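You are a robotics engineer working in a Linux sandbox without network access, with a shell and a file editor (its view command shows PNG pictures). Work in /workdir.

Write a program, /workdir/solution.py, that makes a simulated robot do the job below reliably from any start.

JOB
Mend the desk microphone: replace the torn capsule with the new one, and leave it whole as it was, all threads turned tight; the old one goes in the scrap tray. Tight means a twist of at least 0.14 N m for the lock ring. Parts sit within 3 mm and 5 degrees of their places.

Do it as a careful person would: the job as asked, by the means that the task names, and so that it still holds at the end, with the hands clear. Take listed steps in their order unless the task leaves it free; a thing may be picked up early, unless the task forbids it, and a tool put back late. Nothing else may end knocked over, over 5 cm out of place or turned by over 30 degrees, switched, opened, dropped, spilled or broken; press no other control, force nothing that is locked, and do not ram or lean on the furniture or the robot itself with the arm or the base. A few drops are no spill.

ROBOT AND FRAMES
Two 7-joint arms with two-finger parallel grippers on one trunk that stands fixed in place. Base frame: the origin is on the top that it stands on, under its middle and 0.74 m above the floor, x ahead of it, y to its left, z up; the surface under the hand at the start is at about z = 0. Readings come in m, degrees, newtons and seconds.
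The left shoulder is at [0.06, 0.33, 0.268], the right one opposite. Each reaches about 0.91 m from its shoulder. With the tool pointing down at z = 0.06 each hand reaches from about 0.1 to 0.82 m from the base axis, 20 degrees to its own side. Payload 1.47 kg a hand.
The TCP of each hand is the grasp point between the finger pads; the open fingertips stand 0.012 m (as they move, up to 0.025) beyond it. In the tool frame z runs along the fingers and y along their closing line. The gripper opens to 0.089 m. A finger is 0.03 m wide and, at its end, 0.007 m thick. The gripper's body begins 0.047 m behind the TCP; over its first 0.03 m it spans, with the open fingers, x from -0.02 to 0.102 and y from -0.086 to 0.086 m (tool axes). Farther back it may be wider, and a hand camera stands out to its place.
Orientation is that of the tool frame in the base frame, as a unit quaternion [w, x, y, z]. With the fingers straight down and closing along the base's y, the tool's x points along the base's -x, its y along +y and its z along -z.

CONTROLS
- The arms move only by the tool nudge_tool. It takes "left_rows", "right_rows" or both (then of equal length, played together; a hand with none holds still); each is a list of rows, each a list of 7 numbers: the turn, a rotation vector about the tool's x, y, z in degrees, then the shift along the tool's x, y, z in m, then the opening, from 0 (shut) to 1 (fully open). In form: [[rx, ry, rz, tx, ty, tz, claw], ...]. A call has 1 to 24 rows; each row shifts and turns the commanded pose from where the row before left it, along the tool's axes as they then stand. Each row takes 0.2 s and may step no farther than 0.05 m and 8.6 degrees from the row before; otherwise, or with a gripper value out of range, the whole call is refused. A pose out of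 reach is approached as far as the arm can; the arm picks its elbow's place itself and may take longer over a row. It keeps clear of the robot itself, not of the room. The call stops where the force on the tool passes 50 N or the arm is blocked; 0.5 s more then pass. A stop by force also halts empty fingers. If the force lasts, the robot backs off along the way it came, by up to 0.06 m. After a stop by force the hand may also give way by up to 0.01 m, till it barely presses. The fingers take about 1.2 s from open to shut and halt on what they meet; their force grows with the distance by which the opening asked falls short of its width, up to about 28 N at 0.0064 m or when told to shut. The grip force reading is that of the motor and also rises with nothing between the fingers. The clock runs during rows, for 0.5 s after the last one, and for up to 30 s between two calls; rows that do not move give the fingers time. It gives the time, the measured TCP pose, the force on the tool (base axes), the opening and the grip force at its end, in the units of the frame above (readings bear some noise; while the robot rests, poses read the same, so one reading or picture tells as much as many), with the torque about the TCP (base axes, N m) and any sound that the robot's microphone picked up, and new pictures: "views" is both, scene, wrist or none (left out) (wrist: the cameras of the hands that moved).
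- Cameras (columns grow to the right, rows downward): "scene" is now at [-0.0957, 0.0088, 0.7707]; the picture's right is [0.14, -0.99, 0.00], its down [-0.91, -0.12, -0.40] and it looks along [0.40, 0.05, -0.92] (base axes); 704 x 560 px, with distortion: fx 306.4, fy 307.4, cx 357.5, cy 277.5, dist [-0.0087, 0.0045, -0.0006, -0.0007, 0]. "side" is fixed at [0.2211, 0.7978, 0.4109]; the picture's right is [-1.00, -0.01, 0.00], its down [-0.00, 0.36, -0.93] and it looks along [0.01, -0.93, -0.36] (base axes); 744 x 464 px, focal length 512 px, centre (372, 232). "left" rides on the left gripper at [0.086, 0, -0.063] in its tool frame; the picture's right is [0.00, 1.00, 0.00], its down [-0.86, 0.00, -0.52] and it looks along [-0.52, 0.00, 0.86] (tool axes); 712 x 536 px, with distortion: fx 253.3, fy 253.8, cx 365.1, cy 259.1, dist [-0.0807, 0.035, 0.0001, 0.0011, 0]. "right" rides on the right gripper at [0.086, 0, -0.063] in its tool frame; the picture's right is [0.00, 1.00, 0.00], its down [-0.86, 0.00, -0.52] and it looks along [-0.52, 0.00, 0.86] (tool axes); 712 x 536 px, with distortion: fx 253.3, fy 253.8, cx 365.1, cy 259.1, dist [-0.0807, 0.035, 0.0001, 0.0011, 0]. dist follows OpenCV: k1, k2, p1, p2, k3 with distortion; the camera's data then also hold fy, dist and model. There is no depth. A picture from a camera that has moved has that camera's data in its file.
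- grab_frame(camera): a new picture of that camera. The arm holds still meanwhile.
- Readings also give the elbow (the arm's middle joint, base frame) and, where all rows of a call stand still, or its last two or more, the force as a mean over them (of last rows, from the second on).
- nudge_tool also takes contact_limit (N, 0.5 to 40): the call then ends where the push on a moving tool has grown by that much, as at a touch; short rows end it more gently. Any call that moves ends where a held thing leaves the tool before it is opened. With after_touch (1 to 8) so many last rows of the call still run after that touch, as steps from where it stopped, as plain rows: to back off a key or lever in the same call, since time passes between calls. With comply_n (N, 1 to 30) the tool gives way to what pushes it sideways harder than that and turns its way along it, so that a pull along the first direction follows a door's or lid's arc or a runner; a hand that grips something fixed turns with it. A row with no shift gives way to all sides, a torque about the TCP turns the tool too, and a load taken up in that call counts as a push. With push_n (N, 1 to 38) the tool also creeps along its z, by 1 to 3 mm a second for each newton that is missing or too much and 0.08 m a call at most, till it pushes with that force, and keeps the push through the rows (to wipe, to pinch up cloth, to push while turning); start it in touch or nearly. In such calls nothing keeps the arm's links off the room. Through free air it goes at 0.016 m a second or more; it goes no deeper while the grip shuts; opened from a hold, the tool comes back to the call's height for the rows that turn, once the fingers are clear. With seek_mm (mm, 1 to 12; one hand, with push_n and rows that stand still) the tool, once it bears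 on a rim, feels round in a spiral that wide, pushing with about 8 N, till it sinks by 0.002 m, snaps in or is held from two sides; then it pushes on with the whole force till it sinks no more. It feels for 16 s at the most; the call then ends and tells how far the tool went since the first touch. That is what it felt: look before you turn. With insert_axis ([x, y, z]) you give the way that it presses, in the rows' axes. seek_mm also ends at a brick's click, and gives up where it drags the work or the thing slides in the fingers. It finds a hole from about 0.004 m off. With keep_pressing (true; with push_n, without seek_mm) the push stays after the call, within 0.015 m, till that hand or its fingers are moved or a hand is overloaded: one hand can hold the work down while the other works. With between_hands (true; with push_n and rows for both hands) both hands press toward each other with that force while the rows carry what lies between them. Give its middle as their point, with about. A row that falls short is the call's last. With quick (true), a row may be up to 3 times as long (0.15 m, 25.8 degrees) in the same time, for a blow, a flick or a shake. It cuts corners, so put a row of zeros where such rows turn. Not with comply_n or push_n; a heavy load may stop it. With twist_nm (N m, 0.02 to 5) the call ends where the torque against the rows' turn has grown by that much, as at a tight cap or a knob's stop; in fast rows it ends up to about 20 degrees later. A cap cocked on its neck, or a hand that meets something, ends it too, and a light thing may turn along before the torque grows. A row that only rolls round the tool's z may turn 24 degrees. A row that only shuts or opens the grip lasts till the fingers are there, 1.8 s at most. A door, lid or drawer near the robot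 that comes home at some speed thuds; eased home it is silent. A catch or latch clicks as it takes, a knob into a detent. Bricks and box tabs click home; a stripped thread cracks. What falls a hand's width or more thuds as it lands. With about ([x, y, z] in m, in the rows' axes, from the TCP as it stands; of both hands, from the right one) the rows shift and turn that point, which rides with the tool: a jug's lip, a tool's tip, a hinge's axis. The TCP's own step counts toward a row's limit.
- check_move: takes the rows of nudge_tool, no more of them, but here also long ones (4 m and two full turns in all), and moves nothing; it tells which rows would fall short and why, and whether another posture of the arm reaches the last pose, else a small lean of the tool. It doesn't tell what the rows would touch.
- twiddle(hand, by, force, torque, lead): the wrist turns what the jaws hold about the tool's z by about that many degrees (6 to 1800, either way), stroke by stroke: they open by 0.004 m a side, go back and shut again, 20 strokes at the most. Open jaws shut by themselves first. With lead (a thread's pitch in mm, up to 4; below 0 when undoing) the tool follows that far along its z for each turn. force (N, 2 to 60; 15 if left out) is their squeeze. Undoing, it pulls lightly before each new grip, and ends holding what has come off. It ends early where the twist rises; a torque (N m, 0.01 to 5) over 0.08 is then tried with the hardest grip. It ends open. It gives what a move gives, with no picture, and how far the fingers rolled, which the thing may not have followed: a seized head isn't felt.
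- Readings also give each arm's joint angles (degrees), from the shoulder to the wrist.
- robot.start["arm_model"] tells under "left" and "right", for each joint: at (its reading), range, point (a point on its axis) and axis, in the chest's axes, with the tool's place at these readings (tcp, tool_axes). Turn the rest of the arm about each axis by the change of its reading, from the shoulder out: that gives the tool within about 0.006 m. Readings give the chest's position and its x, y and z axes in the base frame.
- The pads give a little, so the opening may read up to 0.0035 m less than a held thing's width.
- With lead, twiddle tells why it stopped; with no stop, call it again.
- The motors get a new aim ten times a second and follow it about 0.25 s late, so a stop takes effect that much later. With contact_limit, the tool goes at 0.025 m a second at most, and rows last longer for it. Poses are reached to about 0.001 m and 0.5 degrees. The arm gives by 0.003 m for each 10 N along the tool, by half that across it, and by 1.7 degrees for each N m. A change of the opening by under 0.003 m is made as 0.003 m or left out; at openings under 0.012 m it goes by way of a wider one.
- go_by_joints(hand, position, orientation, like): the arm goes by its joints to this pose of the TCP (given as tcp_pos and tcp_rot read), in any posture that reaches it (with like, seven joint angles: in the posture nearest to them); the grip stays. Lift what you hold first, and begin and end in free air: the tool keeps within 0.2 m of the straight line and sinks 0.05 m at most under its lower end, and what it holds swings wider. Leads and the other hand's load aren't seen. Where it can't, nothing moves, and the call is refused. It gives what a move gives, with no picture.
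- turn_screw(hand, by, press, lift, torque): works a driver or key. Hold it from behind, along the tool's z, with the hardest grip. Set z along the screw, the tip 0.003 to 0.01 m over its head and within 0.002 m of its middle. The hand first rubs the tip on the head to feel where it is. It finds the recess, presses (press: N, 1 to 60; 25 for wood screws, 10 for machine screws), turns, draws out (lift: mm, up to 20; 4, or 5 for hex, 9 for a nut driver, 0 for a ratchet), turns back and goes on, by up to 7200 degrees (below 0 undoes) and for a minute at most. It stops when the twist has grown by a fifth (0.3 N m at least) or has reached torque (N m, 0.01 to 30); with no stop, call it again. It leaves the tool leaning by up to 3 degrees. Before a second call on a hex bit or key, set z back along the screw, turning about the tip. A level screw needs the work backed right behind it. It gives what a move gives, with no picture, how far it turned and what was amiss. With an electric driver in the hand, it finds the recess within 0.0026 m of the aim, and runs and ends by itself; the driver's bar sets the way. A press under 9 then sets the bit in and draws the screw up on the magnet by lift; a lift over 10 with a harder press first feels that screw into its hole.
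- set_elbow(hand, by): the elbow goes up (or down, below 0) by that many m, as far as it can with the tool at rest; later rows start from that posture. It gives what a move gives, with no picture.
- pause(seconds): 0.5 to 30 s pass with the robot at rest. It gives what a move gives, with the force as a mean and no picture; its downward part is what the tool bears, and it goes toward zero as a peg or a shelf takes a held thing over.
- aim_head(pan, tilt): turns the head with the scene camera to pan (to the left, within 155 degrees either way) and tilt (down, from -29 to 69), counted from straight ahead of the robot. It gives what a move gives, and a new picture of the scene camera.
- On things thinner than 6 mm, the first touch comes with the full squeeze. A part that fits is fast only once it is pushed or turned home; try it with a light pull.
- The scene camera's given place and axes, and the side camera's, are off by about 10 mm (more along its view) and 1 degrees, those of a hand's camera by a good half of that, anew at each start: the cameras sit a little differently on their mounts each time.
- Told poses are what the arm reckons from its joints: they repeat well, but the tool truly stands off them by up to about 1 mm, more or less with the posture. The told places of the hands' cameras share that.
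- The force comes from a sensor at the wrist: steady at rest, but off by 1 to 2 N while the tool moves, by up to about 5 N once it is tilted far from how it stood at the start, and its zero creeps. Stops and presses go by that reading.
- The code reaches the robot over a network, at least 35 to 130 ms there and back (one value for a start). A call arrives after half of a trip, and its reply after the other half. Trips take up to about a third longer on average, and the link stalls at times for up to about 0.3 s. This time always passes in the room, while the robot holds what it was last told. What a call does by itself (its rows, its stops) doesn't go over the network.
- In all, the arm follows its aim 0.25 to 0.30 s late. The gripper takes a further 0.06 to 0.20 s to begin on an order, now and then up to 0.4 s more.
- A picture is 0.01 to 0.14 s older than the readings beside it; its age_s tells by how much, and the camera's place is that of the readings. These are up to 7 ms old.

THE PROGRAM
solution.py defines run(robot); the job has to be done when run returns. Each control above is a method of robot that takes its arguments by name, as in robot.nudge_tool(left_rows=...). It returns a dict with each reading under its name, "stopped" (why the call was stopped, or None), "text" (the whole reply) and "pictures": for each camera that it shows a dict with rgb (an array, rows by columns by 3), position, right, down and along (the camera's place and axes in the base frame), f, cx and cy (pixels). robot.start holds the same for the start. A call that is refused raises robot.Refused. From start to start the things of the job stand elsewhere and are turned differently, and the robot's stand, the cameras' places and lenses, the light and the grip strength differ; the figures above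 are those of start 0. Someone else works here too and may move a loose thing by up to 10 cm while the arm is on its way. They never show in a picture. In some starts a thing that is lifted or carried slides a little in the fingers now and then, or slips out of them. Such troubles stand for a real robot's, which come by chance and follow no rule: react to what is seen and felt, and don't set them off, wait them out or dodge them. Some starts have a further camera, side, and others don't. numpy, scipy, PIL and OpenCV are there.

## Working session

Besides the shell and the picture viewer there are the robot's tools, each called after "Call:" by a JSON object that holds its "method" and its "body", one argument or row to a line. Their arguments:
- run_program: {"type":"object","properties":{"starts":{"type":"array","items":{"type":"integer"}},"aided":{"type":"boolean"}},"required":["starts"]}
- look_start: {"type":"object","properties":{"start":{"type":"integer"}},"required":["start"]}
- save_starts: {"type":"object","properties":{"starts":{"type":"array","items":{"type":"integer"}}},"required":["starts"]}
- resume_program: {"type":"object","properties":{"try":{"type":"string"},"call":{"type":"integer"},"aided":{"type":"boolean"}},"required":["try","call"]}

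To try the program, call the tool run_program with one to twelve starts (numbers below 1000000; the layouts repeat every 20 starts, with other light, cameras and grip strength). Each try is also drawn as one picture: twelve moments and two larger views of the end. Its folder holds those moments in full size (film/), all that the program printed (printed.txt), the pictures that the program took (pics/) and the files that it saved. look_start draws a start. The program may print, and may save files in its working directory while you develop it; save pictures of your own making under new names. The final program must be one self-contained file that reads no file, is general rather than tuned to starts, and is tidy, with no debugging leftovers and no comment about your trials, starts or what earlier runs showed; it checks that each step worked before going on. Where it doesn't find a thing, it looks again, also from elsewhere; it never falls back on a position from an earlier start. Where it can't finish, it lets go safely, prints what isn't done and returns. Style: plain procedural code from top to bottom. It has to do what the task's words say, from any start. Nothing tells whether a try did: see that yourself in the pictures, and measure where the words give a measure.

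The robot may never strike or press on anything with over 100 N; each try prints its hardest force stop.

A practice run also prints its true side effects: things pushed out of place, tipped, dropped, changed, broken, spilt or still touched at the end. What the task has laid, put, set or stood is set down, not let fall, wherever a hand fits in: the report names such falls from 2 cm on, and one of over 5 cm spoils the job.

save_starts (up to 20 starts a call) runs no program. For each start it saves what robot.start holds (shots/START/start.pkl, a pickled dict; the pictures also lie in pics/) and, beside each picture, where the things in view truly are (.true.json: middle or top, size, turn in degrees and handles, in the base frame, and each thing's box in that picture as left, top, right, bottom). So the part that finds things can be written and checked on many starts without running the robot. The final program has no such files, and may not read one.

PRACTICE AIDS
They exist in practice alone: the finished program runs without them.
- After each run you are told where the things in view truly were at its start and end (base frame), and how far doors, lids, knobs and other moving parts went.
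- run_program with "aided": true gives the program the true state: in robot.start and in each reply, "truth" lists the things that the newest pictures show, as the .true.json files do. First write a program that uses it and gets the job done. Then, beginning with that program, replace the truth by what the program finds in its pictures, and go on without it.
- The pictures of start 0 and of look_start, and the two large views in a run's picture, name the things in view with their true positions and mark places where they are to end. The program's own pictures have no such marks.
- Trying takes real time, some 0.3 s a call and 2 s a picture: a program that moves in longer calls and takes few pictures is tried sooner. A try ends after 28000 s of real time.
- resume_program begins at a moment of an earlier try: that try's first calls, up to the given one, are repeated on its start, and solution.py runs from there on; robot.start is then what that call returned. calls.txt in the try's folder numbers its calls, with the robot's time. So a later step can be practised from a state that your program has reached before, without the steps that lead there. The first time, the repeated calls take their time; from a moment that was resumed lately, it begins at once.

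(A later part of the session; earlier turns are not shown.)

```bash
cd /workdir && sed -n 520,1040p main.py
```

```text
    return [np.vstack([points[i] + cylinder(0.06, -0.04, 0.04) for i in (1, 3)]) for points in joints]


def project(view, points):
    seen = (points - view['position']) @ view['axes'].T
    return seen[..., :2] / np.maximum(seen[..., 2:], 0.01) * view['f'] + view['centre']


def sample(image, pixels):
    pixels = np.atleast_3d(pixels.T).T.astype(np.float32)
    return cv2.remap(image, pixels[..., 0], pixels[..., 1], cv2.INTER_LINEAR).squeeze()


def outline(view, points):
    return cv2.convexHull(project(view, points).astype(np.float32))[:, 0]


def before_camera(view, points):
    """The part of a convex solid that lies before the camera."""
    depth = (points - view['position']) @ view['axes'][2] - 0.01
    front, back = points[depth > 0, None], points[depth <= 0]
    share = depth[depth > 0, None] / (depth[depth > 0, None] - depth[depth <= 0])
    return np.hstack([front, front + share[..., None] * (back - front)]).reshape(-1, 3)


def hide(shown, view, point_sets):
    """A copy of the map of what is in plain view, with these solids blanked."""
    shown = shown.copy()
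    for points in point_sets:
        points = before_camera(view, points)
        if len(points):
            cv2.fillConvexPoly(shown, outline(view, points).round().astype(np.int32), 0)
    return shown


def table_grid(centre, reach, cell):
    x, y = (np.arange(middle - half, middle + half, cell) for middle, half in zip(centre, np.broadcast_to(reach, 2)))
    return np.stack(np.meshgrid(x, y, [0.0], indexing='ij'), axis=-1)[:, :, 0]


def ramp(value, low, high):
    return np.clip((value - low) / (high - low), 0, 1)


def likenesses(rgb, table):
    """How much each pixel looks like each material. Colour ratios to the table's cancel shadows and casts."""
    tone = np.log(rgb + 8) - np.log(table + 8)
    light, red, yellow = tone.mean(axis=2), tone[..., 0] - tone[..., 1], tone[..., 1] - tone[..., 2]
    window = np.ones((9, 9), np.uint8)
    texture = cv2.morphologyEx(light, cv2.MORPH_CLOSE, window) - cv2.morphologyEx(light, cv2.MORPH_OPEN, window)
    mesh = np.sqrt(ramp(texture, 0.1, 0.6) * ramp(yellow, 0.08, -0.12))
    no_shadow = 0.35 + 0.65 * np.maximum(ramp(yellow, 0.08, 0.2), ramp(red, 0, -0.06))
    dark = ramp(rgb.sum(axis=2) / table.sum(), 1.3, 0) * ramp(red, 0.5, 0.25)
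    return dict(dark=dark, steel=np.maximum(dark, 0.8 * ramp(yellow + red, -0.05, -0.3)),
                pale=ramp(yellow, 0, -0.14) * ramp(light, -1.0, -0.5),
                mesh=mesh, wires=cv2.morphologyEx(mesh, cv2.MORPH_CLOSE, window, iterations=3),
                red=ramp(red, 0.2, 0.7) * ramp(yellow, 0.35, 0.15),
                orange=ramp(red, 0.15, 0.6) * ramp(yellow, 0.05, 0.3),
                gold=ramp(yellow, 0.08, 0.6) * ramp(red, 0.6, 0.4),
                olive=ramp(light, -0.1, -0.9) * ramp(yellow, -0.12, 0.03) * ramp(red, 0.6, 0.3) * no_shadow)


def remount(view, mount):
    """The view with its camera turned and shifted on its mount."""
    return dict(view, position=view['position'] + mount[3:] @ view['axes'],
                axes=Rotation.from_rotvec(mount[:3]).as_matrix() @ view['axes'])


def take_view(camera):
    """A picture free of distortion: its camera, what is in plain view, and the likeness maps."""
    picture = bot['robot'].grab_frame(camera=camera)['pictures'][camera]
    view = dict(position=np.array(picture['position']), f=np.array([picture['f'], picture.get('fy', picture['f'])]),
                axes=np.array([picture[axis] for axis in ('right', 'down', 'along')]),
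                centre=np.array([picture['cx'], picture['cy']]))
    view = remount(view, bot['mounts'].get(camera, np.zeros(6)))
    lens = np.vstack([np.c_[np.diag(view['f']), view['centre']], UP])
    rgb = cv2.undistort(picture['rgb'].astype(np.float32), lens, np.array(picture.get('dist', np.zeros(5))))
    shown = np.pad(np.ones(np.subtract(rgb.shape[:2], 8), np.float32), 4)
    view['shown'] = hide(shown, view, robot_solids() + (hand_solids() if camera in SIDE else upper_arm_solids()))
    rgb = cv2.GaussianBlur(rgb, (0, 0), 0.7)
    below = at_height(pose()[0], 0) if camera in SIDE else np.array([0.22, 0, 0])
    pixels = project(view, table_grid(below, 0.15, 0.006)).reshape(-1, 2)
    bare = sample(others_hidden(view, None), pixels) > 0.9
    view.update(likenesses(rgb, np.median(sample(rgb, pixels)[bare], axis=0)))
    return view


def others_hidden(view, name, floor=0):
    """What is in plain view once the held part and the other things that rise over this floor are blanked."""
    known = [solids(known, thing) for known, thing in things.items()
             if known != name and not thing.get('lost') and (known, floor) != (TRAY, TRAY_FLOOR)]
    rising = [points for parts in known for _, points in parts if points[:, 2].max() > floor]
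    return hide(view['shown'], view, rising + held_solids())


def contrast(view, name, thing, band):
    """How much more a thing's outlines have its looks just inside them than just outside: sum and mean."""
    total = length = whole = 0
    in_front = []
    for look, points in solids(name, thing):
        corners = outline(view, points)
        sides = np.roll(corners, -1, axis=0) - corners
        lengths = np.linalg.norm(sides, axis=1) + 1e-6
        normals = sides[:, ::-1] * [1, -1] / lengths[:, None]
        if look:
            ends = np.cumsum(lengths)
            along = (np.arange(120) + 0.5) * ends[-1] / 120
            side = np.searchsorted(ends, along)
            on = corners[side] + sides[side] * (1 - (ends[side] - along) / lengths[side])[:, None]
            weight = np.full(120, ends[-1] / 120)
            for front_normals, front_offsets in in_front:
                weight *= ramp((on @ front_normals.T - front_offsets).max(axis=1), 0, band)
            across = on + np.array([-1, -0.5, 0.5, 1])[:, None, None] * band * normals[side]
            whole += weight.sum()
            weight *= sample(view['shown'], across).min(axis=0)
            total += weight @ (np.array([0.5, 0.5, -0.5, -0.5]) @ sample(view[look], across))
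            length += weight.sum()
        in_front.append((normals, (normals * corners).sum(axis=1)))
    return total, total / max(length, 0.6 * whole, 1)


def refine(view, name, thing, step, finest, directions=((1, 0, 0), (0, 1, 0))):
    """Shift and turn a thing, by ever smaller steps, until its outlines lie on the edges in the picture."""
    radius = max(np.abs(points[:, :2]).max() for _, points in SHAPES[name]) + 0.005
    pixel = np.linalg.norm(thing['pos'] - view['position']) / view['f'][0]
    changes = [(sign * np.array(direction), 0) for direction in directions for sign in (-1, 1)]
    changes += [(0, np.degrees(sign / radius)) for sign in (-1, 1) if not is_round(name, thing)]
    while step > finest * pixel:
        band = max(1.5, 2 * step / pixel)
        best = contrast(view, name, thing, band)[0]
        for _ in range(10):
            before = thing
            for shift, turn in changes:
                tried = dict(thing, pos=thing['pos'] + step * shift, yaw=thing['yaw'] + step * turn)
                score = contrast(view, name, tried, band)[0]
                if score > best:
                    thing, best = tried, score
            if thing is before:
                break
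        step /= 2
    return thing


def first_guesses(view, name, rest, centre, reach):
    """Poses at the few places where the picture, seen from above, has a patch like a thing; and its size."""
    plain = thing_at(np.zeros(3), 0, rest)
    telling = [(look, points) for look, points in solids(name, plain) if look]
    look, points = max(telling, key=lambda solid: np.ptp(solid[1], axis=0).sum())
    middle, radius = points.mean(axis=0), np.ptp(points[:, :2], axis=0).mean() / 2
    cell = max(0.002, radius / 10)
    grid = table_grid(centre, reach + radius, cell) + centre[2] * UP
    above = sample(view[look] * view['shown'], project(view, grid + middle[2] * UP))
    patch = cv2.GaussianBlur(above, (0, 0), 0.6 * radius / cell) - 0.7 * cv2.GaussianBlur(above, (0, 0), radius / cell)
    patch[np.any(np.abs(grid - WORK_MIDDLE)[..., :2] > WORK_REACH, axis=2)] = -1
    guesses = []
    for _ in range(4):
        place = grid[np.unravel_index(patch.argmax(), patch.shape)]
        patch[np.linalg.norm(grid - place, axis=2) < 1.2 * radius] = -1
        guesses += [thing_at(place - middle[0] * heading(yaw) - middle[1] * heading(yaw + 90), yaw, rest)
                    for yaw in range(0, 360, 360 if is_round(name, plain) else 30)]
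    return guesses, radius


def best_fit(view, name, rest, centre, reach):
    """The pose in which a thing that rests so fits the picture best, and its contrast there."""
    guesses, radius = first_guesses(view, name, rest, centre, reach)
    pixel = np.linalg.norm(guesses[0]['pos'] - view['position']) / view['f'][0]

    def score(thing, band=max(2.0, 0.1 * radius / pixel)):
        return contrast(view, name, thing, band)

    guesses.sort(key=lambda guess: -score(guess, 0.5 * radius / pixel)[0])
    best = max((refine(view, name, guess, 0.25 * radius, 0.4) for guess in guesses[:8]), key=score)
    best = refine(view, name, best, 0.5 * pixel, 0.05)
    return best, score(best)


def floors(name, centre, reach):
    """Where near a place a thing may rest: on the table; a capsule also on the microphone's base or in the tray."""
    raised = [at_height(things[bearer]['pos'], height) for bearer, height in ((MIC, BASE_TOP), (TRAY, TRAY_FLOOR))
              if name == TORN or name == NEW and name in bot['fallen']]
    return [(at_height(centre, 0), reach)] + [(pos, 0.058) for pos in raised if (abs(pos - centre)[:2] < reach).all()]


def rests(name):
    """How a thing may rest, as far as its outline tells. The ring stays on its edge only if it was set so."""
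    if name in CAPSULES:
        return [STANDING, LYING, ON_EDGE]
    if name in (GRILLE, SCREEN) or name == RING and is_tipped(things[RING]):
        return [STANDING, LYING]
    return [STANDING]


def find(view, name, centre=WORK_MIDDLE, reach=WORK_REACH):
    """Where a thing is within reach of a place, or None if the picture does not show it clearly."""
    fits = []
    for floor, room in floors(name, centre, reach):
        plain = dict(view, shown=others_hidden(view, name, floor[2]))
        for rest in rests(name):
            thing, (total, clearness) = best_fit(plain, name, rest, floor, room)
            if clearness > CLEAR_ENOUGH[name] and (floor[2] == 0 or np.linalg.norm(thing['pos'] - floor) < room):
                fits.append((total * clearness ** 2, thing))
            if name == GRILLE and clearness > CLEAR_GRILLE_TOP:
                break
    return max(fits, key=lambda fit: fit[0])[1] if fits else None


def measure(name):
    """Find a thing anew with the hand camera. Of poses that look alike it keeps the nearest to its last."""
    before = things[name]
    thing = find(take_view(bot['hand']), name, before['pos'], 0.12)
    if thing is None:
        raise lost(name, 'the %s is not to be seen' % name)
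    if is_round(name, thing):
        thing.update(yaw=before['yaw'], rest=STANDING if is_tipped(before) else before['rest'])
    elif thing['rest'] == STANDING or name not in CAPSULES:
        thing['yaw'] += 180 * round((before['yaw'] - thing['yaw']) / 180)
    things[name] = thing


def measure_blade():
    """Find how the contact blade is turned; by the capsule that sits on it, if there is one."""
    name = stack[0] if stack else BLADE
    view = take_view(bot['hand'])
    view['shown'] = hide(view['shown'], view, held_solids())
    seat = at_height(things[MIC]['pos'], PARTS[NEW]['seat'])
    fits = [refine(view, name, thing_at(seat, yaw), 0.001, 0.05) for yaw in range(0, 180, 15)]
    things[MIC]['yaw'] = max(fits, key=lambda fit: contrast(view, name, fit, 1.5))['yaw']


def hole_radius(view, middle, yaw):
    """How far from this point on the ring's axis, level and toward yaw, its hole ends in the picture."""
    radii = np.arange(0.018, 0.029, 0.00025)
    rays = np.array([heading(yaw + turn) for turn in range(-40, 41, 5)])
    steel = sample(view['steel'], project(view, middle + radii[:, None, None] * rays)).mean(axis=1)
    return radii[3 + (steel[6:] - steel[:-6]).argmax()]


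def lip_is_down(view, foot):
    """Seen aslant, the ring's hole ends at its upper rim on the near side and at its lower rim on the far side.
    The narrower of the two has the inner lip, which belongs at the top."""
    near = bearing(view['position'] - foot)
    upper, lower = hole_radius(view, foot + PARTS[RING]['height'] * UP, near), hole_radius(view, foot, near + 180)
    return upper - 0.001 > MEAN_BORE_RADIUS > lower + 0.001


def measure_held_ring():
    """Find where the ring sits between the fingers, since it passes over the grille with little play;
    after a mishap, also which way up it is."""
    held, (p, R) = bot['held'], pose()
    view = take_view(bot['hand'])
    fits = [refine(view, RING, thing_at(p + R @ held['anchor'] + shift * R[:, 0]), 0.002, 0.05, R.T[:2])
            for shift in (-0.008, 0, 0.008)]
    ring = max(fits, key=lambda fit: contrast(view, RING, fit, 2.0))
    if contrast(view, RING, ring, 2.0)[1] > CLEAR_HELD_RING:
        held['anchor'] = R.T @ (ring['pos'] - p)
    if RING in bot['fallen'] | bot['offered'] and lip_is_down(view, ring['pos']):
        held['rest'] = UPSIDE_DOWN
        raise Trouble('the lock ring is upside down')


def sight_base():
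    """A view of the microphone's base, and where that is in the camera's axes; its size tells how far."""
    view = take_view(bot['hand'])
    view['shown'] = others_hidden(view, MIC)
    base = best_fit(view, MIC, STANDING, things[MIC]['pos'], 0.12)[0]
    ray = (base['pos'] - view['position']) / np.linalg.norm(base['pos'] - view['position'])
    fits = [refine(view, MIC, dict(base, pos=base['pos'] + farther * ray), 0.002, 0.2)
            for farther in np.arange(-0.04, 0.041, 0.004)]
    base = max(fits, key=lambda fit: contrast(view, MIC, fit, 1.5)[1])
    base = refine(view, MIC, base, 0.0005, 0.02, [(1, 0, 0), (0, 1, 0), 3 * ray])
    if contrast(view, MIC, base, 4.0)[1] < CLEAR_ENOUGH[MIC]:
        raise lost(MIC, 'the microphone is not to be seen')
    return view, view['axes'] @ (base['pos'] - view['position'])


def misfit(unknown, sightings):
    """How far a mount and a place of the microphone are from explaining the sightings, in likely errors."""
    errors = [unknown[:6] / [0.01, 0.01, 0.01, 0.004, 0.004, 0.01]]
    for view, seen in sightings:
        view = remount(view, unknown[:6])
        due = view['axes'] @ (at_height(unknown[6:], 0) - view['position'])
        errors.append(np.r_[(seen[:2] * due[2] / seen[2] - due[:2]) / 0.0004, (seen[2] - due[2]) / 0.003])
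    return np.concatenate(errors)


def calibrate():
    """Find how the hand camera sits on its mount, by looking at the microphone from three sides and two heights."""
    hand, sightings = bot['hand'], []
    middle = yaws_for(hand, things[MIC]['pos'])[0]
    for turn, height in ((-120, HIGH), (-120, HOVER), (0, HOVER), (0, HIGH), (120, HIGH), (120, HOVER)):
        fly_over(things[MIC]['pos'], height, [middle + turn + more for more in (0, -25, 25, -50, 50)])
        view, seen = sight_base()
        shift = at_height(view['position'] + seen @ view['axes'] - things[MIC]['pos'], 0)
        head_error = not bot['mounts'] and not sightings and np.linalg.norm(shift) < 0.05
        if not sightings:
            for thing in things.values() if head_error else [things[MIC]]:
                thing['pos'] = thing['pos'] + shift
        sightings.append((view, seen))
    solved = least_squares(misfit, np.r_[np.zeros(6), things[MIC]['pos'][:2]], x_scale=0.01, args=(sightings,))
    if np.abs(solved.fun[6:]).max() > 3:
        raise Trouble('the views of the microphone do not agree')
    bot['mounts'][hand] = solved.x[:6]
    things[MIC]['pos'] = at_height(solved.x[6:], 0)


def views_from_the_head():
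    for hand in (bot['hand'], other(bot['hand']), bot['hand']):
        raise_arm(hand)
    bot['working'] = None
    for pan in (0, 35, -35):
        act('aim_head', pan=pan, tilt=66)
        yield take_view('scene')


def views_from_the_hand(place, height=HIGH):
    for turn in (0, 120, -120):
        with suppress(Trouble):
            middle = yaws_for(bot['hand'], place)[0]
            fly_over(place, height, [middle + turn + more for more in (0, -25, 25)])
            yield take_view(bot['hand'])


def views_of_the_table():
    """Ever more views of the whole table: from the head, then from both hands."""
    yield from views_from_the_head()
    for hand in (other(bot['hand']), bot['hand']):
        take_over(hand)
        yield from views_from_the_hand(np.array([0.25, 0.1 * SIDE[hand], 0]))


def survey(_):
    """Find all that is on the table, the large things first."""
    for view in views_of_the_table():
        for name in (LEAFLET, MIC, TRAY, NEW):
            thing = things.get(name) or find(view, name)
            if thing:
                things[name] = thing
        if len(things) == 4:
            break
    for name in (MIC, TRAY, NEW):
        if name not in things:
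            raise Trouble('the %s is nowhere to be seen' % name)
    things[MIC]['yaw'] = None


def finds(name, last):
    """What looks like a thing, ever farther from its last place; but not where it was missed twice."""
    missed = bot['missed'].get(name, [])
    empty = [pos + cylinder(0.03, 0, 0.03) for pos in missed
             if sum(np.linalg.norm(pos - again) < 0.02 for again in missed) > 1]
    for views, centre, reach in ((views_from_the_hand(last, HOVER), last, 0.15),
                                 (views_from_the_hand(last), last, 0.3),
                                 (views_of_the_table(), WORK_MIDDLE, WORK_REACH)):
        for view in views:
            yield find(dict(view, shown=hide(view['shown'], view, empty)), name, centre, reach)
    if name == SCREEN:
        yield from under_the_grille()


def bear_out(name):
    """Look closely at a find until two looks in a row agree; a false find shifts with the point of view."""
    for turns in (None, (60, -60, 0), (-30, 30, 0)):
        seen = things[name]['pos']
        fly_over(seen, HOVER, turns and [yaw_of(pose()[1]) + turn for turn in turns])
        measure(name)
        if np.linalg.norm(things[name]['pos'] - seen) < 0.01:
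            return
    raise lost(name, 'the looks at the %s do not agree' % name)


def under_the_grille():
    """The pop screen can come along inside the grille; so the grille is moved, and its place is the find."""
    if GRILLE in things and things[GRILLE]['rest'] == STANDING:
        find_again(GRILLE)
        make_ready(GRILLE)
        use(bot['fitter'])
        place = things[GRILLE]['pos']
        take_from_table(GRILLE, 'fit')
        rise(0.14)
        things[SCREEN] = thing_at(place)
        set_aside_for_fitting()
        yield thing_at(place)


def search(name):
    """Look for a lost thing until close looks bear a find out. A part that is nowhere is on the microphone:
    it has fallen back there or, if it is the ring, may have come along with the grille."""
    before = things[name]
    for thing in filter(None, finds(name, before['pos'])):
        things[name] = dict(thing, yaw=None) if name == MIC else thing
        try:
            use(bot['hand'])
            return bear_out(name)
        except Trouble:
            things[name] = before
    bot['missed'][name] = []
    if not may_be_on_microphone(name, things[MIC]['pos'] if name == RING else before['pos']):
        raise Trouble('the %s is nowhere to be seen' % name)
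    del things[name]
    stack.append(name)


def find_again(*names):
    for name in names:
        if name in things and things[name].get('lost'):
            search(name)


# ---------------------------------------------------------------- taking and putting down

def fly_over(pos, height=HOVER, yaws=None):
    """Take the hand at work to where its camera has a good view of a place on the table."""
    hand = bot['hand']
    outward = heading(bearing(pos - shoulder(hand)))
    views = ((at_height(pos + aside * outward, height), tool(yaw))
             for aside in (0, -0.06, 0.06, -0.12, 0.12) for yaw in yaws or yaws_for(hand, pos))
    view = easiest(views, lambda view: ease(hand, *view, height), enough=0.012)
    if view is None:
        raise Trouble('the %s hand finds no place to look from' % hand)
    travel(*view)


def look_at(name):
    fly_over(things[name]['pos'])
    measure(name)


def has_moved(before, now):
    turn = ((now['yaw'] or 0) - (before['yaw'] or 0) + 180) % 360 - 180
    return np.linalg.norm(now['pos'] - before['pos']) > 0.015 or abs(turn) > 20 or now['rest'] != before['rest']


def wide_enough(width):
    return max(width, PARTS[NEW]['width']) + 0.02


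def grip(name, thing, turn, lean=0):
    """How a hand, turned so far from a part on the table and leaning so, holds it: pose and width."""
    part, pos, crosswise = PARTS[name], thing['pos'], 45 < turn % 180 < 135
    width = part['width'] if crosswise or thing['rest'] == LYING else upright_width(name)
    low = part['hold'] - fingertip(width)
    if is_tipped(thing):
        low = 0.0015 if lean else max(0.002, part['width'] / 2 - 0.014)
        if crosswise:
            width, pos = part['height'], pos + (part['height'] / 2 - part['waist']) * heading(thing['yaw'])
        elif lean == LEAN_TO_STAND_UP:
            pos = pos + max(0, FINGER_ROOM - part['waist']) * heading(thing['yaw'])
    elif lean:
        low = min(low, part['waist'] - 0.006)
    R = tool(thing['yaw'] + turn, lean)
    return pos + low * UP - R @ [0.015 * np.sign(lean), 0, fingertip(width)], R, width


def ways_to_hold(hand, name, thing, purpose):
    """The turns and leans in which a part can be taken: to fit it, to stand it up, or just to shift it.
    The plainest come first."""
    if purpose == ('stand up' if thing['rest'] == STANDING else 'fit'):
        return []
    leans, step = {'fit': ((0,), 180), 'stand up': ((LEAN_TO_STAND_UP,), 360),
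                   'shift': ((0, -25, 25, -45, 45), 30 if name in CAPSULES else 90)}[purpose]
    easy = [yaw - thing['yaw'] for yaw in yaws_for(hand, thing['pos'])]
    if is_round(name, thing):
        return [(turn, lean) for lean in leans for turn in [0] + easy]

    def awkwardness(way):
        turn, lean = way
        return abs(lean) + 30 * (turn % 90 > 0) + 5 * (45 < turn % 180 < 135) - np.cos(np.radians(turn - easy[0]))

    return sorted(((turn, lean) for lean in leans for turn in range(0, 360, step)), key=awkwardness)


def rate_grip(hand, name, p, R, width):
    return ease(hand, p, R, HOVER, but=name, opening=wide_enough(width))


def best_way(hand, name, thing, purpose):
    """The easiest turn and lean in which a hand takes a part for this purpose, and how easy that is."""
    def rate(way):
        return rate_grip(hand, name, *grip(name, thing, *way))

    way = easiest(ways_to_hold(hand, name, thing, purpose), rate)
    return way, rate(way) if way else -1


def close_on(width, any_way=False):
    """Shut the fingers. Gives 0 if they meet this width; else they open again, and it gives the difference."""
    difference = jaws(0) - width
    if abs(difference) < 0.003 or any_way and width + difference > 0.006:
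        return 0
    jaws(wide_enough(width))
    return difference


def note_held(name, foot, rest=STANDING, lean=0, twist=0):
    """Keep how the part is to be put down: its rest, the hand's lean, its turn to the hand, the point under it."""
    p, R = pose()
    anchor = R.T @ (foot - p) - tool(0, lean).T @ frame(name, thing_at(np.zeros(3), twist, rest))[1]
    bot['held'] = dict(name=name, anchor=anchor, width=float(reading('opening')), rest=rest, lean=lean, twist=twist)


def centre_part(name, p, yaw):
    """Flat fingers centre a round part only along their closing line, so they first nip it across that line."""
    hand, width = bot['hand'], PARTS[name]['width']
    turn = 90 if np.sin(np.radians(yaws_for(hand, p)[0] - yaw)) > 0 else -90
    if min(rate_grip(hand, name, p, tool(yaw + share * turn), width) for share in (0.5, 1)) > 0.004:
        roll(-turn)
        jaws(0)
        jaws(wide_enough(width))
        move(p, tool(yaw))


def take_from_table(name, purpose):
    """Take a part by the easiest of its grips, after a close look that shows it still there."""
    hand, before = bot['hand'], things[name]
    way = best_way(hand, name, before, purpose)[0]
    if way is None:
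        raise lost(name, 'the %s hand cannot get at the %s' % (hand, name))
    yaw, lean = before['yaw'] + way[0], way[1]
    jaws(wide_enough(grip(name, before, *way)[2]))
    close_view = (at_height(before['pos'], top_of(name, before) + 0.065), tool(yaw))
```

```bash
cd /workdir && sed -n 1040,1552p main.py
```

```text
    close_view = (at_height(before['pos'], top_of(name, before) + 0.065), tool(yaw))
    if ease(hand, *close_view, HOVER, opening=reading('opening')) > 0.004:
        travel(*close_view)
        measure(name)
    else:
        look_at(name)
    thing = things[name]
    if has_moved(before, thing):
        raise Trouble('the %s is not where it was' % name)
    p, R, width = grip(name, thing, *way)
    if lean or np.linalg.norm((p - pose()[0])[:2]) > 0.02:
        travel(p + 0.07 * UP, R)
    move(p + top_of(name, thing) * UP, R)
    if move(p, R, contact_limit=4) and pose()[0][2] > p[2] + 0.005:
        raise lost(name, 'the fingers met something over the %s' % name)
    if name in BENEATH and purpose == 'fit':
        centre_part(name, p, yaw)
    if close_on(width, any_way=name in CAPSULES and purpose == 'shift'):
        raise lost(name, 'the fingers did not close on the %s' % name)
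    foot, (tip, spin) = frame(name, thing)[1], thing['rest']
    if purpose == 'stand up':
        note_held(name, foot, LYING if tip > 90 else STANDING, lean + min(tip, 90), spin)
    else:
        note_held(name, foot, thing['rest'], lean, -way[0])
    del things[name]
    move(p + 0.05 * UP)


def as_put_down(held, p, R):
    return thing_at(at_height(p + R @ held['anchor'], 0), yaw_of(R) + held['twist'], held['rest'])


def put_down(p, R, gap=0.024):
    """Lower the held part until it bears at about this pose, open the fingers by the gap and draw them up."""
    held = bot['held']
    travel(p + 0.06 * UP, R)
    move(p + 0.035 * UP, R)
    for limit in (2, 4):
        if move(p - 0.012 * UP, R, step=0.01, contact_limit=limit) and pose()[0][2] < p[2] + 0.003:
            break
    bot['held'] = None
    thing = things[held['name']] = as_put_down(held, p, R)
    jaws(held['width'] + gap)
    rise(top_of(held['name'], thing) + 0.065)


def set_aside(taker, purpose):
    """Put the held part on a bare place of the table from which the hand named can go on with it."""
    hand, held = bot['hand'], bot['held']

    def rate(target):
        rating = rate_grip(hand, held['name'], *target, held['width'])
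        if rating < 0.004:
            return -1
        return min(rating, best_way(taker, held['name'], as_put_down(held, *target), purpose)[1])

    turned = ((spot, tool(yaw, held['lean'])) for spot in bare_spots(hand, at_height(pose()[0], 0))[:80]
              for yaw in yaws_for(hand, spot, 50)[:5])
    target = easiest(((spot - R @ held['anchor'], R) for spot, R in turned), rate)
    if target is None:
        raise Trouble('no room for the %s' % held['name'])
    put_down(*target)


def set_aside_for_fitting():
    if bot['held']['rest'] == STANDING:
        set_aside(bot['fitter'], 'fit')
    else:
        set_aside(bot['hand'], 'stand up')


def make_ready(name):
    """See to it that a part stands where the fitting hand can take it from above."""
    for _ in range(5):
        if best_way(bot['fitter'], name, things[name], 'fit')[1] > 0.006:
            return
        plans = [(hand, purpose) for purpose in ('stand up', 'shift') for hand in (bot['hand'], other(bot['hand']))]
        plan = easiest(plans, lambda plan: best_way(plan[0], name, things[name], plan[1])[1], enough=0.01)
        if plan is None:
            break
        use(plan[0])
        take_from_table(name, plan[1])
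        set_aside_for_fitting()
        look_at(name)
    raise lost(name, 'the %s cannot be brought to the hand' % name)


# ---------------------------------------------------------------- work on the microphone

def rate_at_microphone(hand, name, yaw):
    p = at_height(things[MIC]['pos'], PARTS[name]['seat'] + PARTS[name]['hold'])
    return rate_grip(hand, MIC, p, tool(yaw), upright_width(name))


def free_turn(hand):
    """The first and the last yaw of the longest stroke that a hand can make around the microphone."""
    middle = yaws_for(hand, things[MIC]['pos'])[0]
    best = run = []
    for yaw in middle + np.arange(-150, 151, 10):
        run = run + [yaw] if rate_at_microphone(hand, RING, yaw) > 0.001 else []
        best = max(best, run, key=len)
    return (best[0], best[-1]) if best else (middle, middle)


def choose_fitter():
    """Use the hand with the most room around the microphone; the right one if that has enough."""
    def room(hand):
        stroke = np.ptp(free_turn(hand))
        return min(stroke, 200), hand == 'right' if stroke else SIDE[hand] * things[MIC]['pos'][1] > 0

    for _ in range(2):
        bot['fitter'] = max(SIDE, key=room)
        use(bot['fitter'])
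        if room(bot['fitter'])[0] >= 25:
            return
    raise Trouble('no hand has room to work on the microphone')


def measure_microphone():
    before = things[MIC]
    measure(MIC)
    if has_moved(before, things[MIC]):
        things[MIC]['yaw'] = None
        raise Trouble('the microphone is not where it was')


def hover_over_microphone(name):
    """Bring the hand over the microphone, turned as this part needs it, and measure the microphone anew."""
    hand, before = bot['hand'], things[MIC]
    low, high = free_turn(hand)
    middle = (low + high) / 2
    yaws = [middle]
    if name in CAPSULES and before['yaw'] is not None:
        yaws = sorted((before['yaw'], before['yaw'] + 180), key=lambda option: -np.cos(np.radians(option - middle)))
    elif name in (SCREEN, GRILLE) and bot['held']:
        yaws = [bot['taken_at'].get(name, middle) - bot['held']['twist'], middle]
    yaw = easiest(yaws, lambda option: rate_at_microphone(hand, name, option), enough=0.012)
    if yaw is None or low == high:
        raise Trouble('the %s hand has no room at the microphone' % hand)
    travel(at_height(before['pos'], CARRY if bot['held'] else HOVER), tool(yaw))
    measure_microphone()
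    if name in CAPSULES:
        move(at_height(things[MIC]['pos'], CLOSE), tool(yaw))
        measure_blade()
        turn = (things[MIC]['yaw'] - yaw + 90) % 180 - 90
        if abs(turn) > 15:
            return hover_over_microphone(name)
        yaw += turn
    return tool(yaw)


def reach_for(name):
    """Bring the open fingers around a part that is on the microphone."""
    part = PARTS[name]
    jaws(wide_enough(part['width']))
    R = hover_over_microphone(name)
    p = at_height(things[MIC]['pos'], part['seat'] + part['hold'])
    move(at_height(p, CLOSE), R)
    if move(p, R, contact_limit=4) and pose()[0][2] > p[2] + 0.012:
        raise Trouble('the fingers met something over the %s' % name)


def close_on_microphone(name):
    """Grip a part on the microphone. If the fingers meet nothing, it or the microphone is elsewhere."""
    difference = close_on(upright_width(name))
    if difference < 0:
        rise(HOVER)
        measure_microphone()
        stack.remove(name)
        things[name] = thing_at(things[MIC]['pos'])
        raise lost(name, 'the %s is not on the microphone' % name)
    if difference > 0:
        raise Trouble('the fingers did not close on the %s' % name)


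def ring_holds():
    """Draw the gripped ring up by 4 mm. If its thread holds, the arm gives instead, at about 9 N."""
    before = reading('contact_force')[2]
    nudge([[0, 0, 0, 0, 0, -0.002]] * 2 + [[0] * 6] * 2)
    if before - reading('contact_force')[2] < 4.5:
        return False
    nudge([[0, 0, 0, 0, 0, 0.004]])
    return True


def turn_ring(degrees, **options):
    """Turn the gripped ring along its thread. That draws the hand round the true axis, which is noted."""
    before = pose()[0]
    stopped = roll(degrees, PITCH, **options)
    things[MIC]['pos'] = at_height((before + pose()[0]) / 2, 0)
    return stopped


def grip_ring(yaw):
    """Open the fingers, turn the hand to this yaw around the ring, and grip it again."""
    jaws(wide_enough(PARTS[RING]['width']))
    middle = yaws_for(bot['hand'], things[MIC]['pos'])[0]
    now = middle + (yaw_of(pose()[1]) - middle + 180) % 360 - 180
    if abs(now - yaw) > 1:
        roll(now - yaw)
    move(at_height(things[MIC]['pos'], PARTS[RING]['seat'] + PARTS[RING]['hold'] + THREAD_LENGTH / 2), tool(yaw))
    close_on_microphone(RING)


def unscrew():
    """Undo the ring stroke by stroke. The strokes are cut so that it comes free in the middle of one."""
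    low, high = free_turn(bot['hand'])
    whole = 360 * THREAD_LENGTH / PITCH
    count = np.ceil(whole / (high - low) - 0.5) + 0.5
    for stroke in range(int(count) + 3):
        grip_ring(low)
        if stroke == 0 and not ring_holds():
            return
        turn_ring(-whole / count)
        if not ring_holds():
            return
    raise Trouble('the lock ring does not come off')


def pull_capsule():
    """Pull with less than the microphone weighs. The grip has brought the blade in line with the hand."""
    things[MIC]['yaw'] = yaw_of(pose()[1])
    if nudge([[0, 0, 0, 0, 0, -0.001]] * 20, contact_limit=21):
        raise Trouble('the capsule does not come off')


def take_off(name):
    """Take a part off the microphone and lift it clear."""
    reach_for(name)
    if name == RING:
        unscrew()
    else:
        close_on_microphone(name)
    if name in CAPSULES:
        pull_capsule()
    note_held(name, pose()[0] - PARTS[name]['hold'] * UP)
    stack.remove(name)
    bot['taken_at'][name] = yaw_of(pose()[1])
    if move(at_height(pose()[0], CARRY), contact_limit=10):
        raise Trouble('the %s is caught on the microphone' % name)


def feel_way_in(seated):
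    """While the TCP is over this height, feel round for the way down, for as long as that gains depth."""
    for _ in range(6):
        height = pose()[0][2]
        if height < seated + 0.002:
            return
        stay(3, push_n=7, seek_mm=4)
        if pose()[0][2] > height - 0.0015:
            stay(4, push_n=1, comply_n=1)
            return


def press_home():
    """Push the capsule onto its blade, harder each time, until it snaps in; then try it with a pull."""
    for force in (12, 20, 28, 34, 38):
        if bot['snapped']:
            break
        stay(12, push_n=force, comply_n=2)
    stay(8, push_n=1, comply_n=1)
    if not nudge([[0, 0, 0, 0, 0, -0.0005]] * 10, contact_limit=2.5):
        raise Trouble('the new capsule has not gone home')


def is_upside_down(name, too_high):
    """Whether a part stops as far over its seat as it would the wrong way up: the ring on its inner lip,
    the grille or the pop screen on its closed end."""
    if name == RING:
        return 0.005 < too_high < 0.012
    return name in (SCREEN, GRILLE) and name in bot['fallen'] and too_high > 0.035


def put_on(name):
    """Lower the held part onto its seat and let go. It may hang a little lower in the fingers than it was taken."""
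    R = hover_over_microphone(name)
    if name == RING:
        measure_held_ring()
    seat = PARTS[name]['seat'] + {RING: THREAD_LENGTH, NEW: 0.002}.get(name, 0)
    p = at_height(things[MIC]['pos'], seat) - R @ bot['held']['anchor']
    bot['snapped'] = False
    bot['offered'].add(name)
    move(at_height(p, pose()[0][2] - 0.005), R)
    move(p - 0.008 * UP, R, contact_limit=2)
    feel_way_in(p[2])
    too_high = pose()[0][2] - p[2]
    if is_upside_down(name, too_high):
        bot['held']['rest'] = UPSIDE_DOWN
        raise Trouble('the %s is upside down' % name)
    if too_high > (0.004 if name == NEW else 0.012):
        raise Trouble('the %s does not go onto its seat' % name)
    if name == NEW:
        press_home()
    bot['held'] = None
    stack.append(name)
    jaws(wide_enough(PARTS[name]['width']))


def is_seated(name):
    """Feel with the shut fingertips whether the part's top is at its proper height."""
    top = PARTS[name]['seat'] + PARTS[name]['height'] + fingertip(0)
    move(at_height(things[MIC]['pos'], top + 0.02))
    jaws(0)
    move(at_height(things[MIC]['pos'], top - 0.006), step=0.003, contact_limit=2)
    return abs(pose()[0][2] - top) < 0.0025


def tighten():
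    """Run the ring down its thread, then draw it up in small steps until the twist is right."""
    low, high = free_turn(bot['hand'])
    caught = False
    for turned in np.arange(0, 720 * THREAD_LENGTH / PITCH, high - low):
        grip_ring(high)
        if turn_ring(high - low, step=12, twist_nm=0.12):
            break
        caught = caught or ring_holds()
        if not caught and turned > 360:
            jaws(wide_enough(PARTS[RING]['width']))
            rise(HOVER)
            take_off(RING)
            raise Trouble('the lock ring does not catch its thread')
        if not caught:
            feel_way_in(0)
    grip_ring(high)
    for _ in range(20):
        roll(2)
        if reading('wrist_torque')[2] >= TIGHT:
            jaws(wide_enough(PARTS[RING]['width']))
            return
    raise Trouble('the lock ring does not get tight')


# ---------------------------------------------------------------- the steps of the job

def lift_hands(_):
    """Take both hands straight up over all that may be on the table, then out of the head camera's view."""
    for hand in sorted(SIDE, key=lambda hand: -SIDE[hand] * bot['reply'][hand + '_tcp_pos'][1]):
        bot['hand'] = hand
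        rise(0.42)
        swing(READY)


def prepare(name):
    find_again(MIC, name)
    choose_fitter()
    with suppress(Trouble):
        look_at(name)
    make_ready(name)


def remove(name):
    find_again(MIC, name)
    if name in stack:
        choose_fitter()
        take_off(name)
    if bot['held'] and name != TORN:
        set_aside_for_fitting()


def tray_pose(hand, anchor, lean=0):
    """The easiest pose that sets a held part on the tray's floor, as it stood if possible."""
    pos = at_height(things[TRAY]['pos'], TRAY_FLOOR)
    poses = ((pos - tool(yaw, lean + more) @ anchor, tool(yaw, lean + more))
             for more in (0, -20, 20, -35, 35) for yaw in yaws_for(hand, pos))
    return easiest(poses, lambda option: ease(hand, *option, 0.12, but=TRAY, opening=0.04), enough=0.012)


def in_tray(name):
    if name not in things:
        return False
    return bool((np.abs(tool(things[TRAY]['yaw']).T @ (things[name]['pos'] - things[TRAY]['pos']))[:2]
                 < TRAY_SIZE[:2] / 2).all())


def tray_hand(name):
    """The hand that is to put a part in the tray: the one at work, unless it is far off or was held up there."""
    pos = things[TRAY]['pos']

    def drawbacks(hand):
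        hold_ups = sum(who == hand and np.linalg.norm((p - pos)[:2]) < 0.2 for who, p, _ in bot['failed'])
        return (tray_pose(hand, [0, 0, PARTS[name]['hold']]) is None, hold_ups,
                np.linalg.norm(pos - shoulder(hand)) > 0.76, hand != bot['hand'])

    return min(SIDE, key=drawbacks)


def take_with(hand, name):
    """Get a part into this hand, by way of the other hand and the table if need be."""
    if not bot['held']:
        use(easiest((hand, other(hand)), lambda taker: best_way(taker, name, things[name], 'shift')[1], 0.004) or hand)
        take_from_table(name, 'shift')
    if bot['hand'] != hand:
        set_aside(hand, 'shift')
        use(hand)
        take_from_table(name, 'shift')


def scrap(name):
    """Set a part down in the tray and see that it lies inside."""
    find_again(MIC, TRAY, name)
    if name in stack:
        remove(name)
    if in_tray(name):
        return
    take_with(tray_hand(name), name)
    look_at(TRAY)
    target = tray_pose(bot['hand'], bot['held']['anchor'], bot['held']['lean'])
    if target is None:
        raise held_up(things[TRAY]['pos'], pose()[1])
    put_down(*target, gap=0.01)
    look_at(TRAY)
    measure(name)
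    if not in_tray(name):
        raise Trouble('the %s is not in the tray' % name)


def fit(name):
    """Put a part on the microphone and make sure that it sits as it should.
    A try that failed may have upset the loose part beneath, so that is seen to first."""
    find_again(MIC, name)
    if name in bot['offered'] and name not in stack and name in BENEATH:
        fit(BENEATH[name])
    if name == NEW and name in stack:
        remove(name)
    if name not in stack:
        make_ready(name)
    choose_fitter()
    if name not in stack:
        take_from_table(name, 'fit')
        put_on(name)
    elif name == RING:
        reach_for(name)
    else:
        hover_over_microphone(name)
    if name == RING:
        tighten()
    if not is_seated(GRILLE if name == RING else name):
        take_off(name)
        raise Trouble('the top of the microphone is not at its proper height')
    rise(HOVER)


STEPS = [(lift_hands, None, 'lift the hands'),
         (survey, None, 'find the things on the table'),
         (prepare, NEW, 'stand the new capsule up'),
         (remove, RING, 'unscrew the lock ring'),
         (remove, GRILLE, 'take off the grille'),
         (remove, SCREEN, 'take off the pop screen'),
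         (remove, TORN, 'pull off the torn capsule'),
         (scrap, TORN, 'put the torn capsule in the scrap tray'),
         (fit, NEW, 'fit the new capsule'),
         (fit, SCREEN, 'put the pop screen back'),
         (fit, GRILLE, 'put the grille back'),
         (fit, RING, 'screw the lock ring tight')]


def draw_back():
    """Lift the hand clear, and put down what it holds."""
    if not bot['held']:
        jaws(float(reading('opening')) + 0.02)
    with suppress(Trouble):
        rise(CARRY)
    if bot['held']:
        set_aside(bot['hand'], 'shift')


def clear_hand(_):
    draw_back()
    raise_arm(bot['hand'])


def attempt(step, name, words):
    """Do a step; after a trouble, draw back and try again. Tells whether it got done."""
    for tries in range(10):
        try:
            if tries or bot['held'] and bot['held']['name'] != name:
                draw_back()
            if tries > 1:
                raise_arm(bot['hand'])
            step(name)
            return True
        except (Trouble, bot['robot'].Refused) as trouble:
            print('Could not %s yet: %s.' % (words, trouble))
    return False


def begin(robot):
    """Note how things stand at the start, and read the arms' geometry."""
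    start = robot.start
    bot.update(robot=robot, reply=start, arms={}, mounts={}, claw=dict.fromkeys(SIDE, 1.0), hand='right',
               working=None, held=None, snapped=False, failed=[], missed={}, fallen=set(), offered=set(),
               taken_at={})
    things.clear()
    stack[:] = [TORN, SCREEN, GRILLE, RING]
    for hand in SIDE:
        arm = bot['arms'][hand] = {key: np.array(value, float) for key, value in start['arm_model'][hand].items()}
        arm['point'] += start['chest position']
        arm['tcp'] += start['chest position']


def run(robot):
    """Do the steps in their order. Only the scrapping can wait: if it fails, it gets another turn at the end."""
    begin(robot)
    to_do = list(STEPS)
    while to_do:
        if attempt(*to_do[0]):
            del to_do[0]
        elif to_do[0][0] is scrap and len(to_do) > 1:
            to_do.append(to_do.pop(0))
        else:
            break
    attempt(clear_hand, None, 'take the hand clear')
    print('Not done: %s.' % '; '.join(words for _, _, words in to_do) if to_do else 'The microphone is mended.')
```

```bash
cd /workdir && cat dev/sol_flip.py; cat dev/c.sh; ls runs/056_start430 | head -20; cat runs/056_start430/printed.txt | head -30; echo ----; cat runs/056_start439/printed.txt | head -30
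```

```text
import sys; sys.path.insert(0,'/workdir/dev'); import wrap
m = wrap.m
def mark(_):
    m.things[m.RING]['rest'] = m.UPSIDE_DOWN; m.bot['fallen'].add(m.RING)
m.STEPS[:] = [m.STEPS[0], m.STEPS[1], m.STEPS[3], (mark, None, 'mark'), m.STEPS[-1]]
wrap.watch(); wrap.LINES = 6; run = wrap.run
sed -E 's/ +/ /g; s/the force on the tool changed by as much as was asked; the c/force/; s/hover_over_microphone/hom/; s/take_from_table/tft/; s/attempt>//; s/set_aside_for_fitting/saff/; s/><genexpr>//; s/ Tz=-?0\.0[01]?\b//; s/ F=\[-?0\.[0-9], -?0\.[0-9], -?0\.[0-9]\]//' | cut -c1-${1:-170}
calls.txt
film
film.png
log.txt
meta_006_scene.pkl
meta_007_scene.pkl
meta_010_left.pkl
meta_012_left.pkl
meta_014_left.pkl
meta_016_left.pkl
meta_018_left.pkl
meta_020_left.pkl
meta_023_left.pkl
meta_071_left.pkl
meta_086_left.pkl
meta_089_left.pkl
meta_096_right.pkl
meta_098_right.pkl
meta_1000_left.pkl
meta_1003_left.pkl
UNSEEN lock ring None truth ([0.137, 0.002, 0.029], 90)
UNSEEN lock ring None truth ([0.137, 0.002, 0.029], 90)
UNSEEN lock ring None truth ([0.137, 0.002, 0.029], 90)
Could not screw the lock ring tight yet: the lock ring is not on the microphone.
Not done: screw the lock ring tight.
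END calls 1014 clock 1474 cpu 59
----
MISSEEN lock ring err 6.4 -4.6 yaw 0.0  truth [0.328, -0.225, 0.028] tilt 90
MISSEEN lock ring err 3.4 -1.7 yaw 0.0  truth [0.328, -0.225, 0.028] tilt 90
UNSEEN lock ring None truth ([0.328, -0.225, 0.028], 90)
Could not screw the lock ring tight yet: the lock ring is not to be seen.
Not done: screw the lock ring tight.
END calls 652 clock 1041 cpu 34
```

```bash
cd /workdir && for s in 430 439; do echo == $s; grep -n -E "SEEN|MISS|TROUBLE|Trouble|slip|left the tool|heard" runs/056_start$s/log.txt | cut -c1-190 | grep -i -E "ring|slip|left the|heard" | head -30; done
```

```text
== 430
67:    SEEN lock ring err 0.9 -2.0 yaw 0.0  truth [0.26, -0.209, 0.008] tilt 0
82:    SEEN lock ring err 0.6 -0.3 yaw -2.3 lying truth [0.137, 0.002, 0.029] tilt 90
85:MISSEEN lock ring err -106.3 108.9 yaw 0.0  truth [0.137, 0.002, 0.029] tilt 90
100:UNSEEN lock ring None truth ([0.137, 0.002, 0.029], 90)
106:MISSEEN lock ring err -66.1 -84.2 yaw 0.0  truth [0.137, 0.002, 0.029] tilt 90
109:MISSEEN lock ring err -93.5 6.6 yaw 0.0  truth [0.137, 0.002, 0.029] tilt 90
112:UNSEEN lock ring None truth ([0.137, 0.002, 0.029], 90)
117:MISSEEN lock ring err -220.7 -76.4 yaw 0.0  truth [0.137, 0.002, 0.029] tilt 90
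122:UNSEEN lock ring None truth ([0.137, 0.002, 0.029], 90)
125:UNSEEN lock ring None truth ([0.137, 0.002, 0.029], 90)
127:MISSEEN lock ring err -262.3 -56.8 yaw 0.0  truth [0.137, 0.002, 0.029] tilt 90
131:UNSEEN lock ring None truth ([0.137, 0.002, 0.029], 90)
135:MISSEEN lock ring err -233.5 -6.4 yaw 0.0  truth [0.137, 0.002, 0.029] tilt 90
139:MISSEEN lock ring err -69.0 96.3 yaw 0.0  truth [0.137, 0.002, 0.029] tilt 90
142:UNSEEN lock ring None truth ([0.137, 0.002, 0.029], 90)
144:UNSEEN lock ring None truth ([0.137, 0.002, 0.029], 90)
148:MISSEEN lock ring err -208.3 6.2 yaw 0.0  truth [0.137, 0.002, 0.029] tilt 90
152:MISSEEN lock ring err -75.5 94.6 yaw 0.0  truth [0.137, 0.002, 0.029] tilt 90
155:UNSEEN lock ring None truth ([0.137, 0.002, 0.029], 90)
157:MISSEEN lock ring err -28.2 105.4 yaw 0.0  truth [0.137, 0.002, 0.029] tilt 90
159:MISSEEN lock ring err -0.7 -22.7 yaw 0.0  truth [0.137, 0.002, 0.029] tilt 90
161:MISSEEN lock ring err -87.6 -32.6 yaw 0.0  truth [0.137, 0.002, 0.029] tilt 90
163:UNSEEN lock ring None truth ([0.137, 0.002, 0.029], 90)
165:MISSEEN lock ring err -214.4 -14.1 yaw 0.0  truth [0.137, 0.002, 0.029] tilt 90
168:UNSEEN lock ring None truth ([0.137, 0.002, 0.029], 90)
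175:MISSEEN lock ring err -157.7 71.9 yaw 0.0  truth [0.137, 0.002, 0.029] tilt 90
178:UNSEEN lock ring None truth ([0.137, 0.002, 0.029], 90)
181:UNSEEN lock ring None truth ([0.137, 0.002, 0.029], 90)
183:UNSEEN lock ring None truth ([0.137, 0.002, 0.029], 90)
188:MISSEEN lock ring err -8.7 -9.6 yaw 0.0  truth [0.137, 0.002, 0.029] tilt 90
== 439
78:    SEEN lock ring err -2.0 -2.0 yaw 0.0  truth [0.2, -0.03, 0.008] tilt 0
92:    SEEN lock ring err -0.6 -1.2 yaw 1.4 lying truth [0.232, -0.177, 0.029] tilt 90
95:    SEEN lock ring err 0.2 -1.0 yaw 1.1 lying truth [0.232, -0.177, 0.029] tilt 90
110:    SEEN lock ring err -0.6 -2.0 yaw 0.0  truth [0.32, -0.209, 0.008] tilt 180
116:    SEEN lock ring err 1.2 -0.7 yaw 0.0  truth [0.32, -0.209, 0.008] tilt 180
143:    SEEN lock ring err -1.0 -1.9 yaw 0.0  truth [0.198, -0.029, 0.008] tilt 180
156:    SEEN lock ring err -0.7 -0.8 yaw 1.3 lying truth [0.23, -0.181, 0.029] tilt 90
159:MISSEEN lock ring err -6.5 6.6 yaw 0.0  truth [0.23, -0.181, 0.029] tilt 90
166:MISSEEN lock ring err -14.5 10.9 yaw 0.0  truth [0.23, -0.181, 0.029] tilt 90
177:UNSEEN lock ring None truth ([0.328, -0.225, 0.028], 90)
183:UNSEEN lock ring None truth ([0.328, -0.225, 0.028], 90)
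185:UNSEEN lock ring None truth ([0.328, -0.225, 0.028], 90)
187:UNSEEN lock ring None truth ([0.328, -0.225, 0.028], 90)
189:UNSEEN lock ring None truth ([0.328, -0.225, 0.028], 90)
191:UNSEEN lock ring None truth ([0.328, -0.225, 0.028], 90)
193:UNSEEN lock ring None truth ([0.328, -0.225, 0.028], 90)
197:MISSEEN lock ring err 7.0 -2.5 yaw 0.0  truth [0.328, -0.225, 0.028] tilt 90
200:UNSEEN lock ring None truth ([0.328, -0.225, 0.028], 90)
202:MISSEEN lock ring err 15.0 -6.3 yaw 0.0  truth [0.328, -0.225, 0.028] tilt 90
204:MISSEEN lock ring err 1.9 -1.1 yaw 0.0  truth [0.328, -0.225, 0.028] tilt 90
206:UNSEEN lock ring None truth ([0.328, -0.225, 0.028], 90)
208:MISSEEN lock ring err -416.8 215.3 yaw 0.0  truth [0.328, -0.225, 0.028] tilt 90
213:UNSEEN lock ring None truth ([0.328, -0.225, 0.028], 90)
215:UNSEEN lock ring None truth ([0.328, -0.225, 0.028], 90)
217:UNSEEN lock ring None truth ([0.328, -0.225, 0.028], 90)
222:UNSEEN lock ring None truth ([0.328, -0.225, 0.028], 90)
224:MISSEEN lock ring err -1.8 -7.4 yaw 0.0  truth [0.328, -0.225, 0.028] tilt 90
226:MISSEEN lock ring err 4.0 -1.5 yaw 0.0  truth [0.328, -0.225, 0.028] tilt 90
232:UNSEEN lock ring None truth ([0.328, -0.225, 0.028], 90)
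238:UNSEEN lock ring None truth ([0.328, -0.225, 0.028], 90)
```

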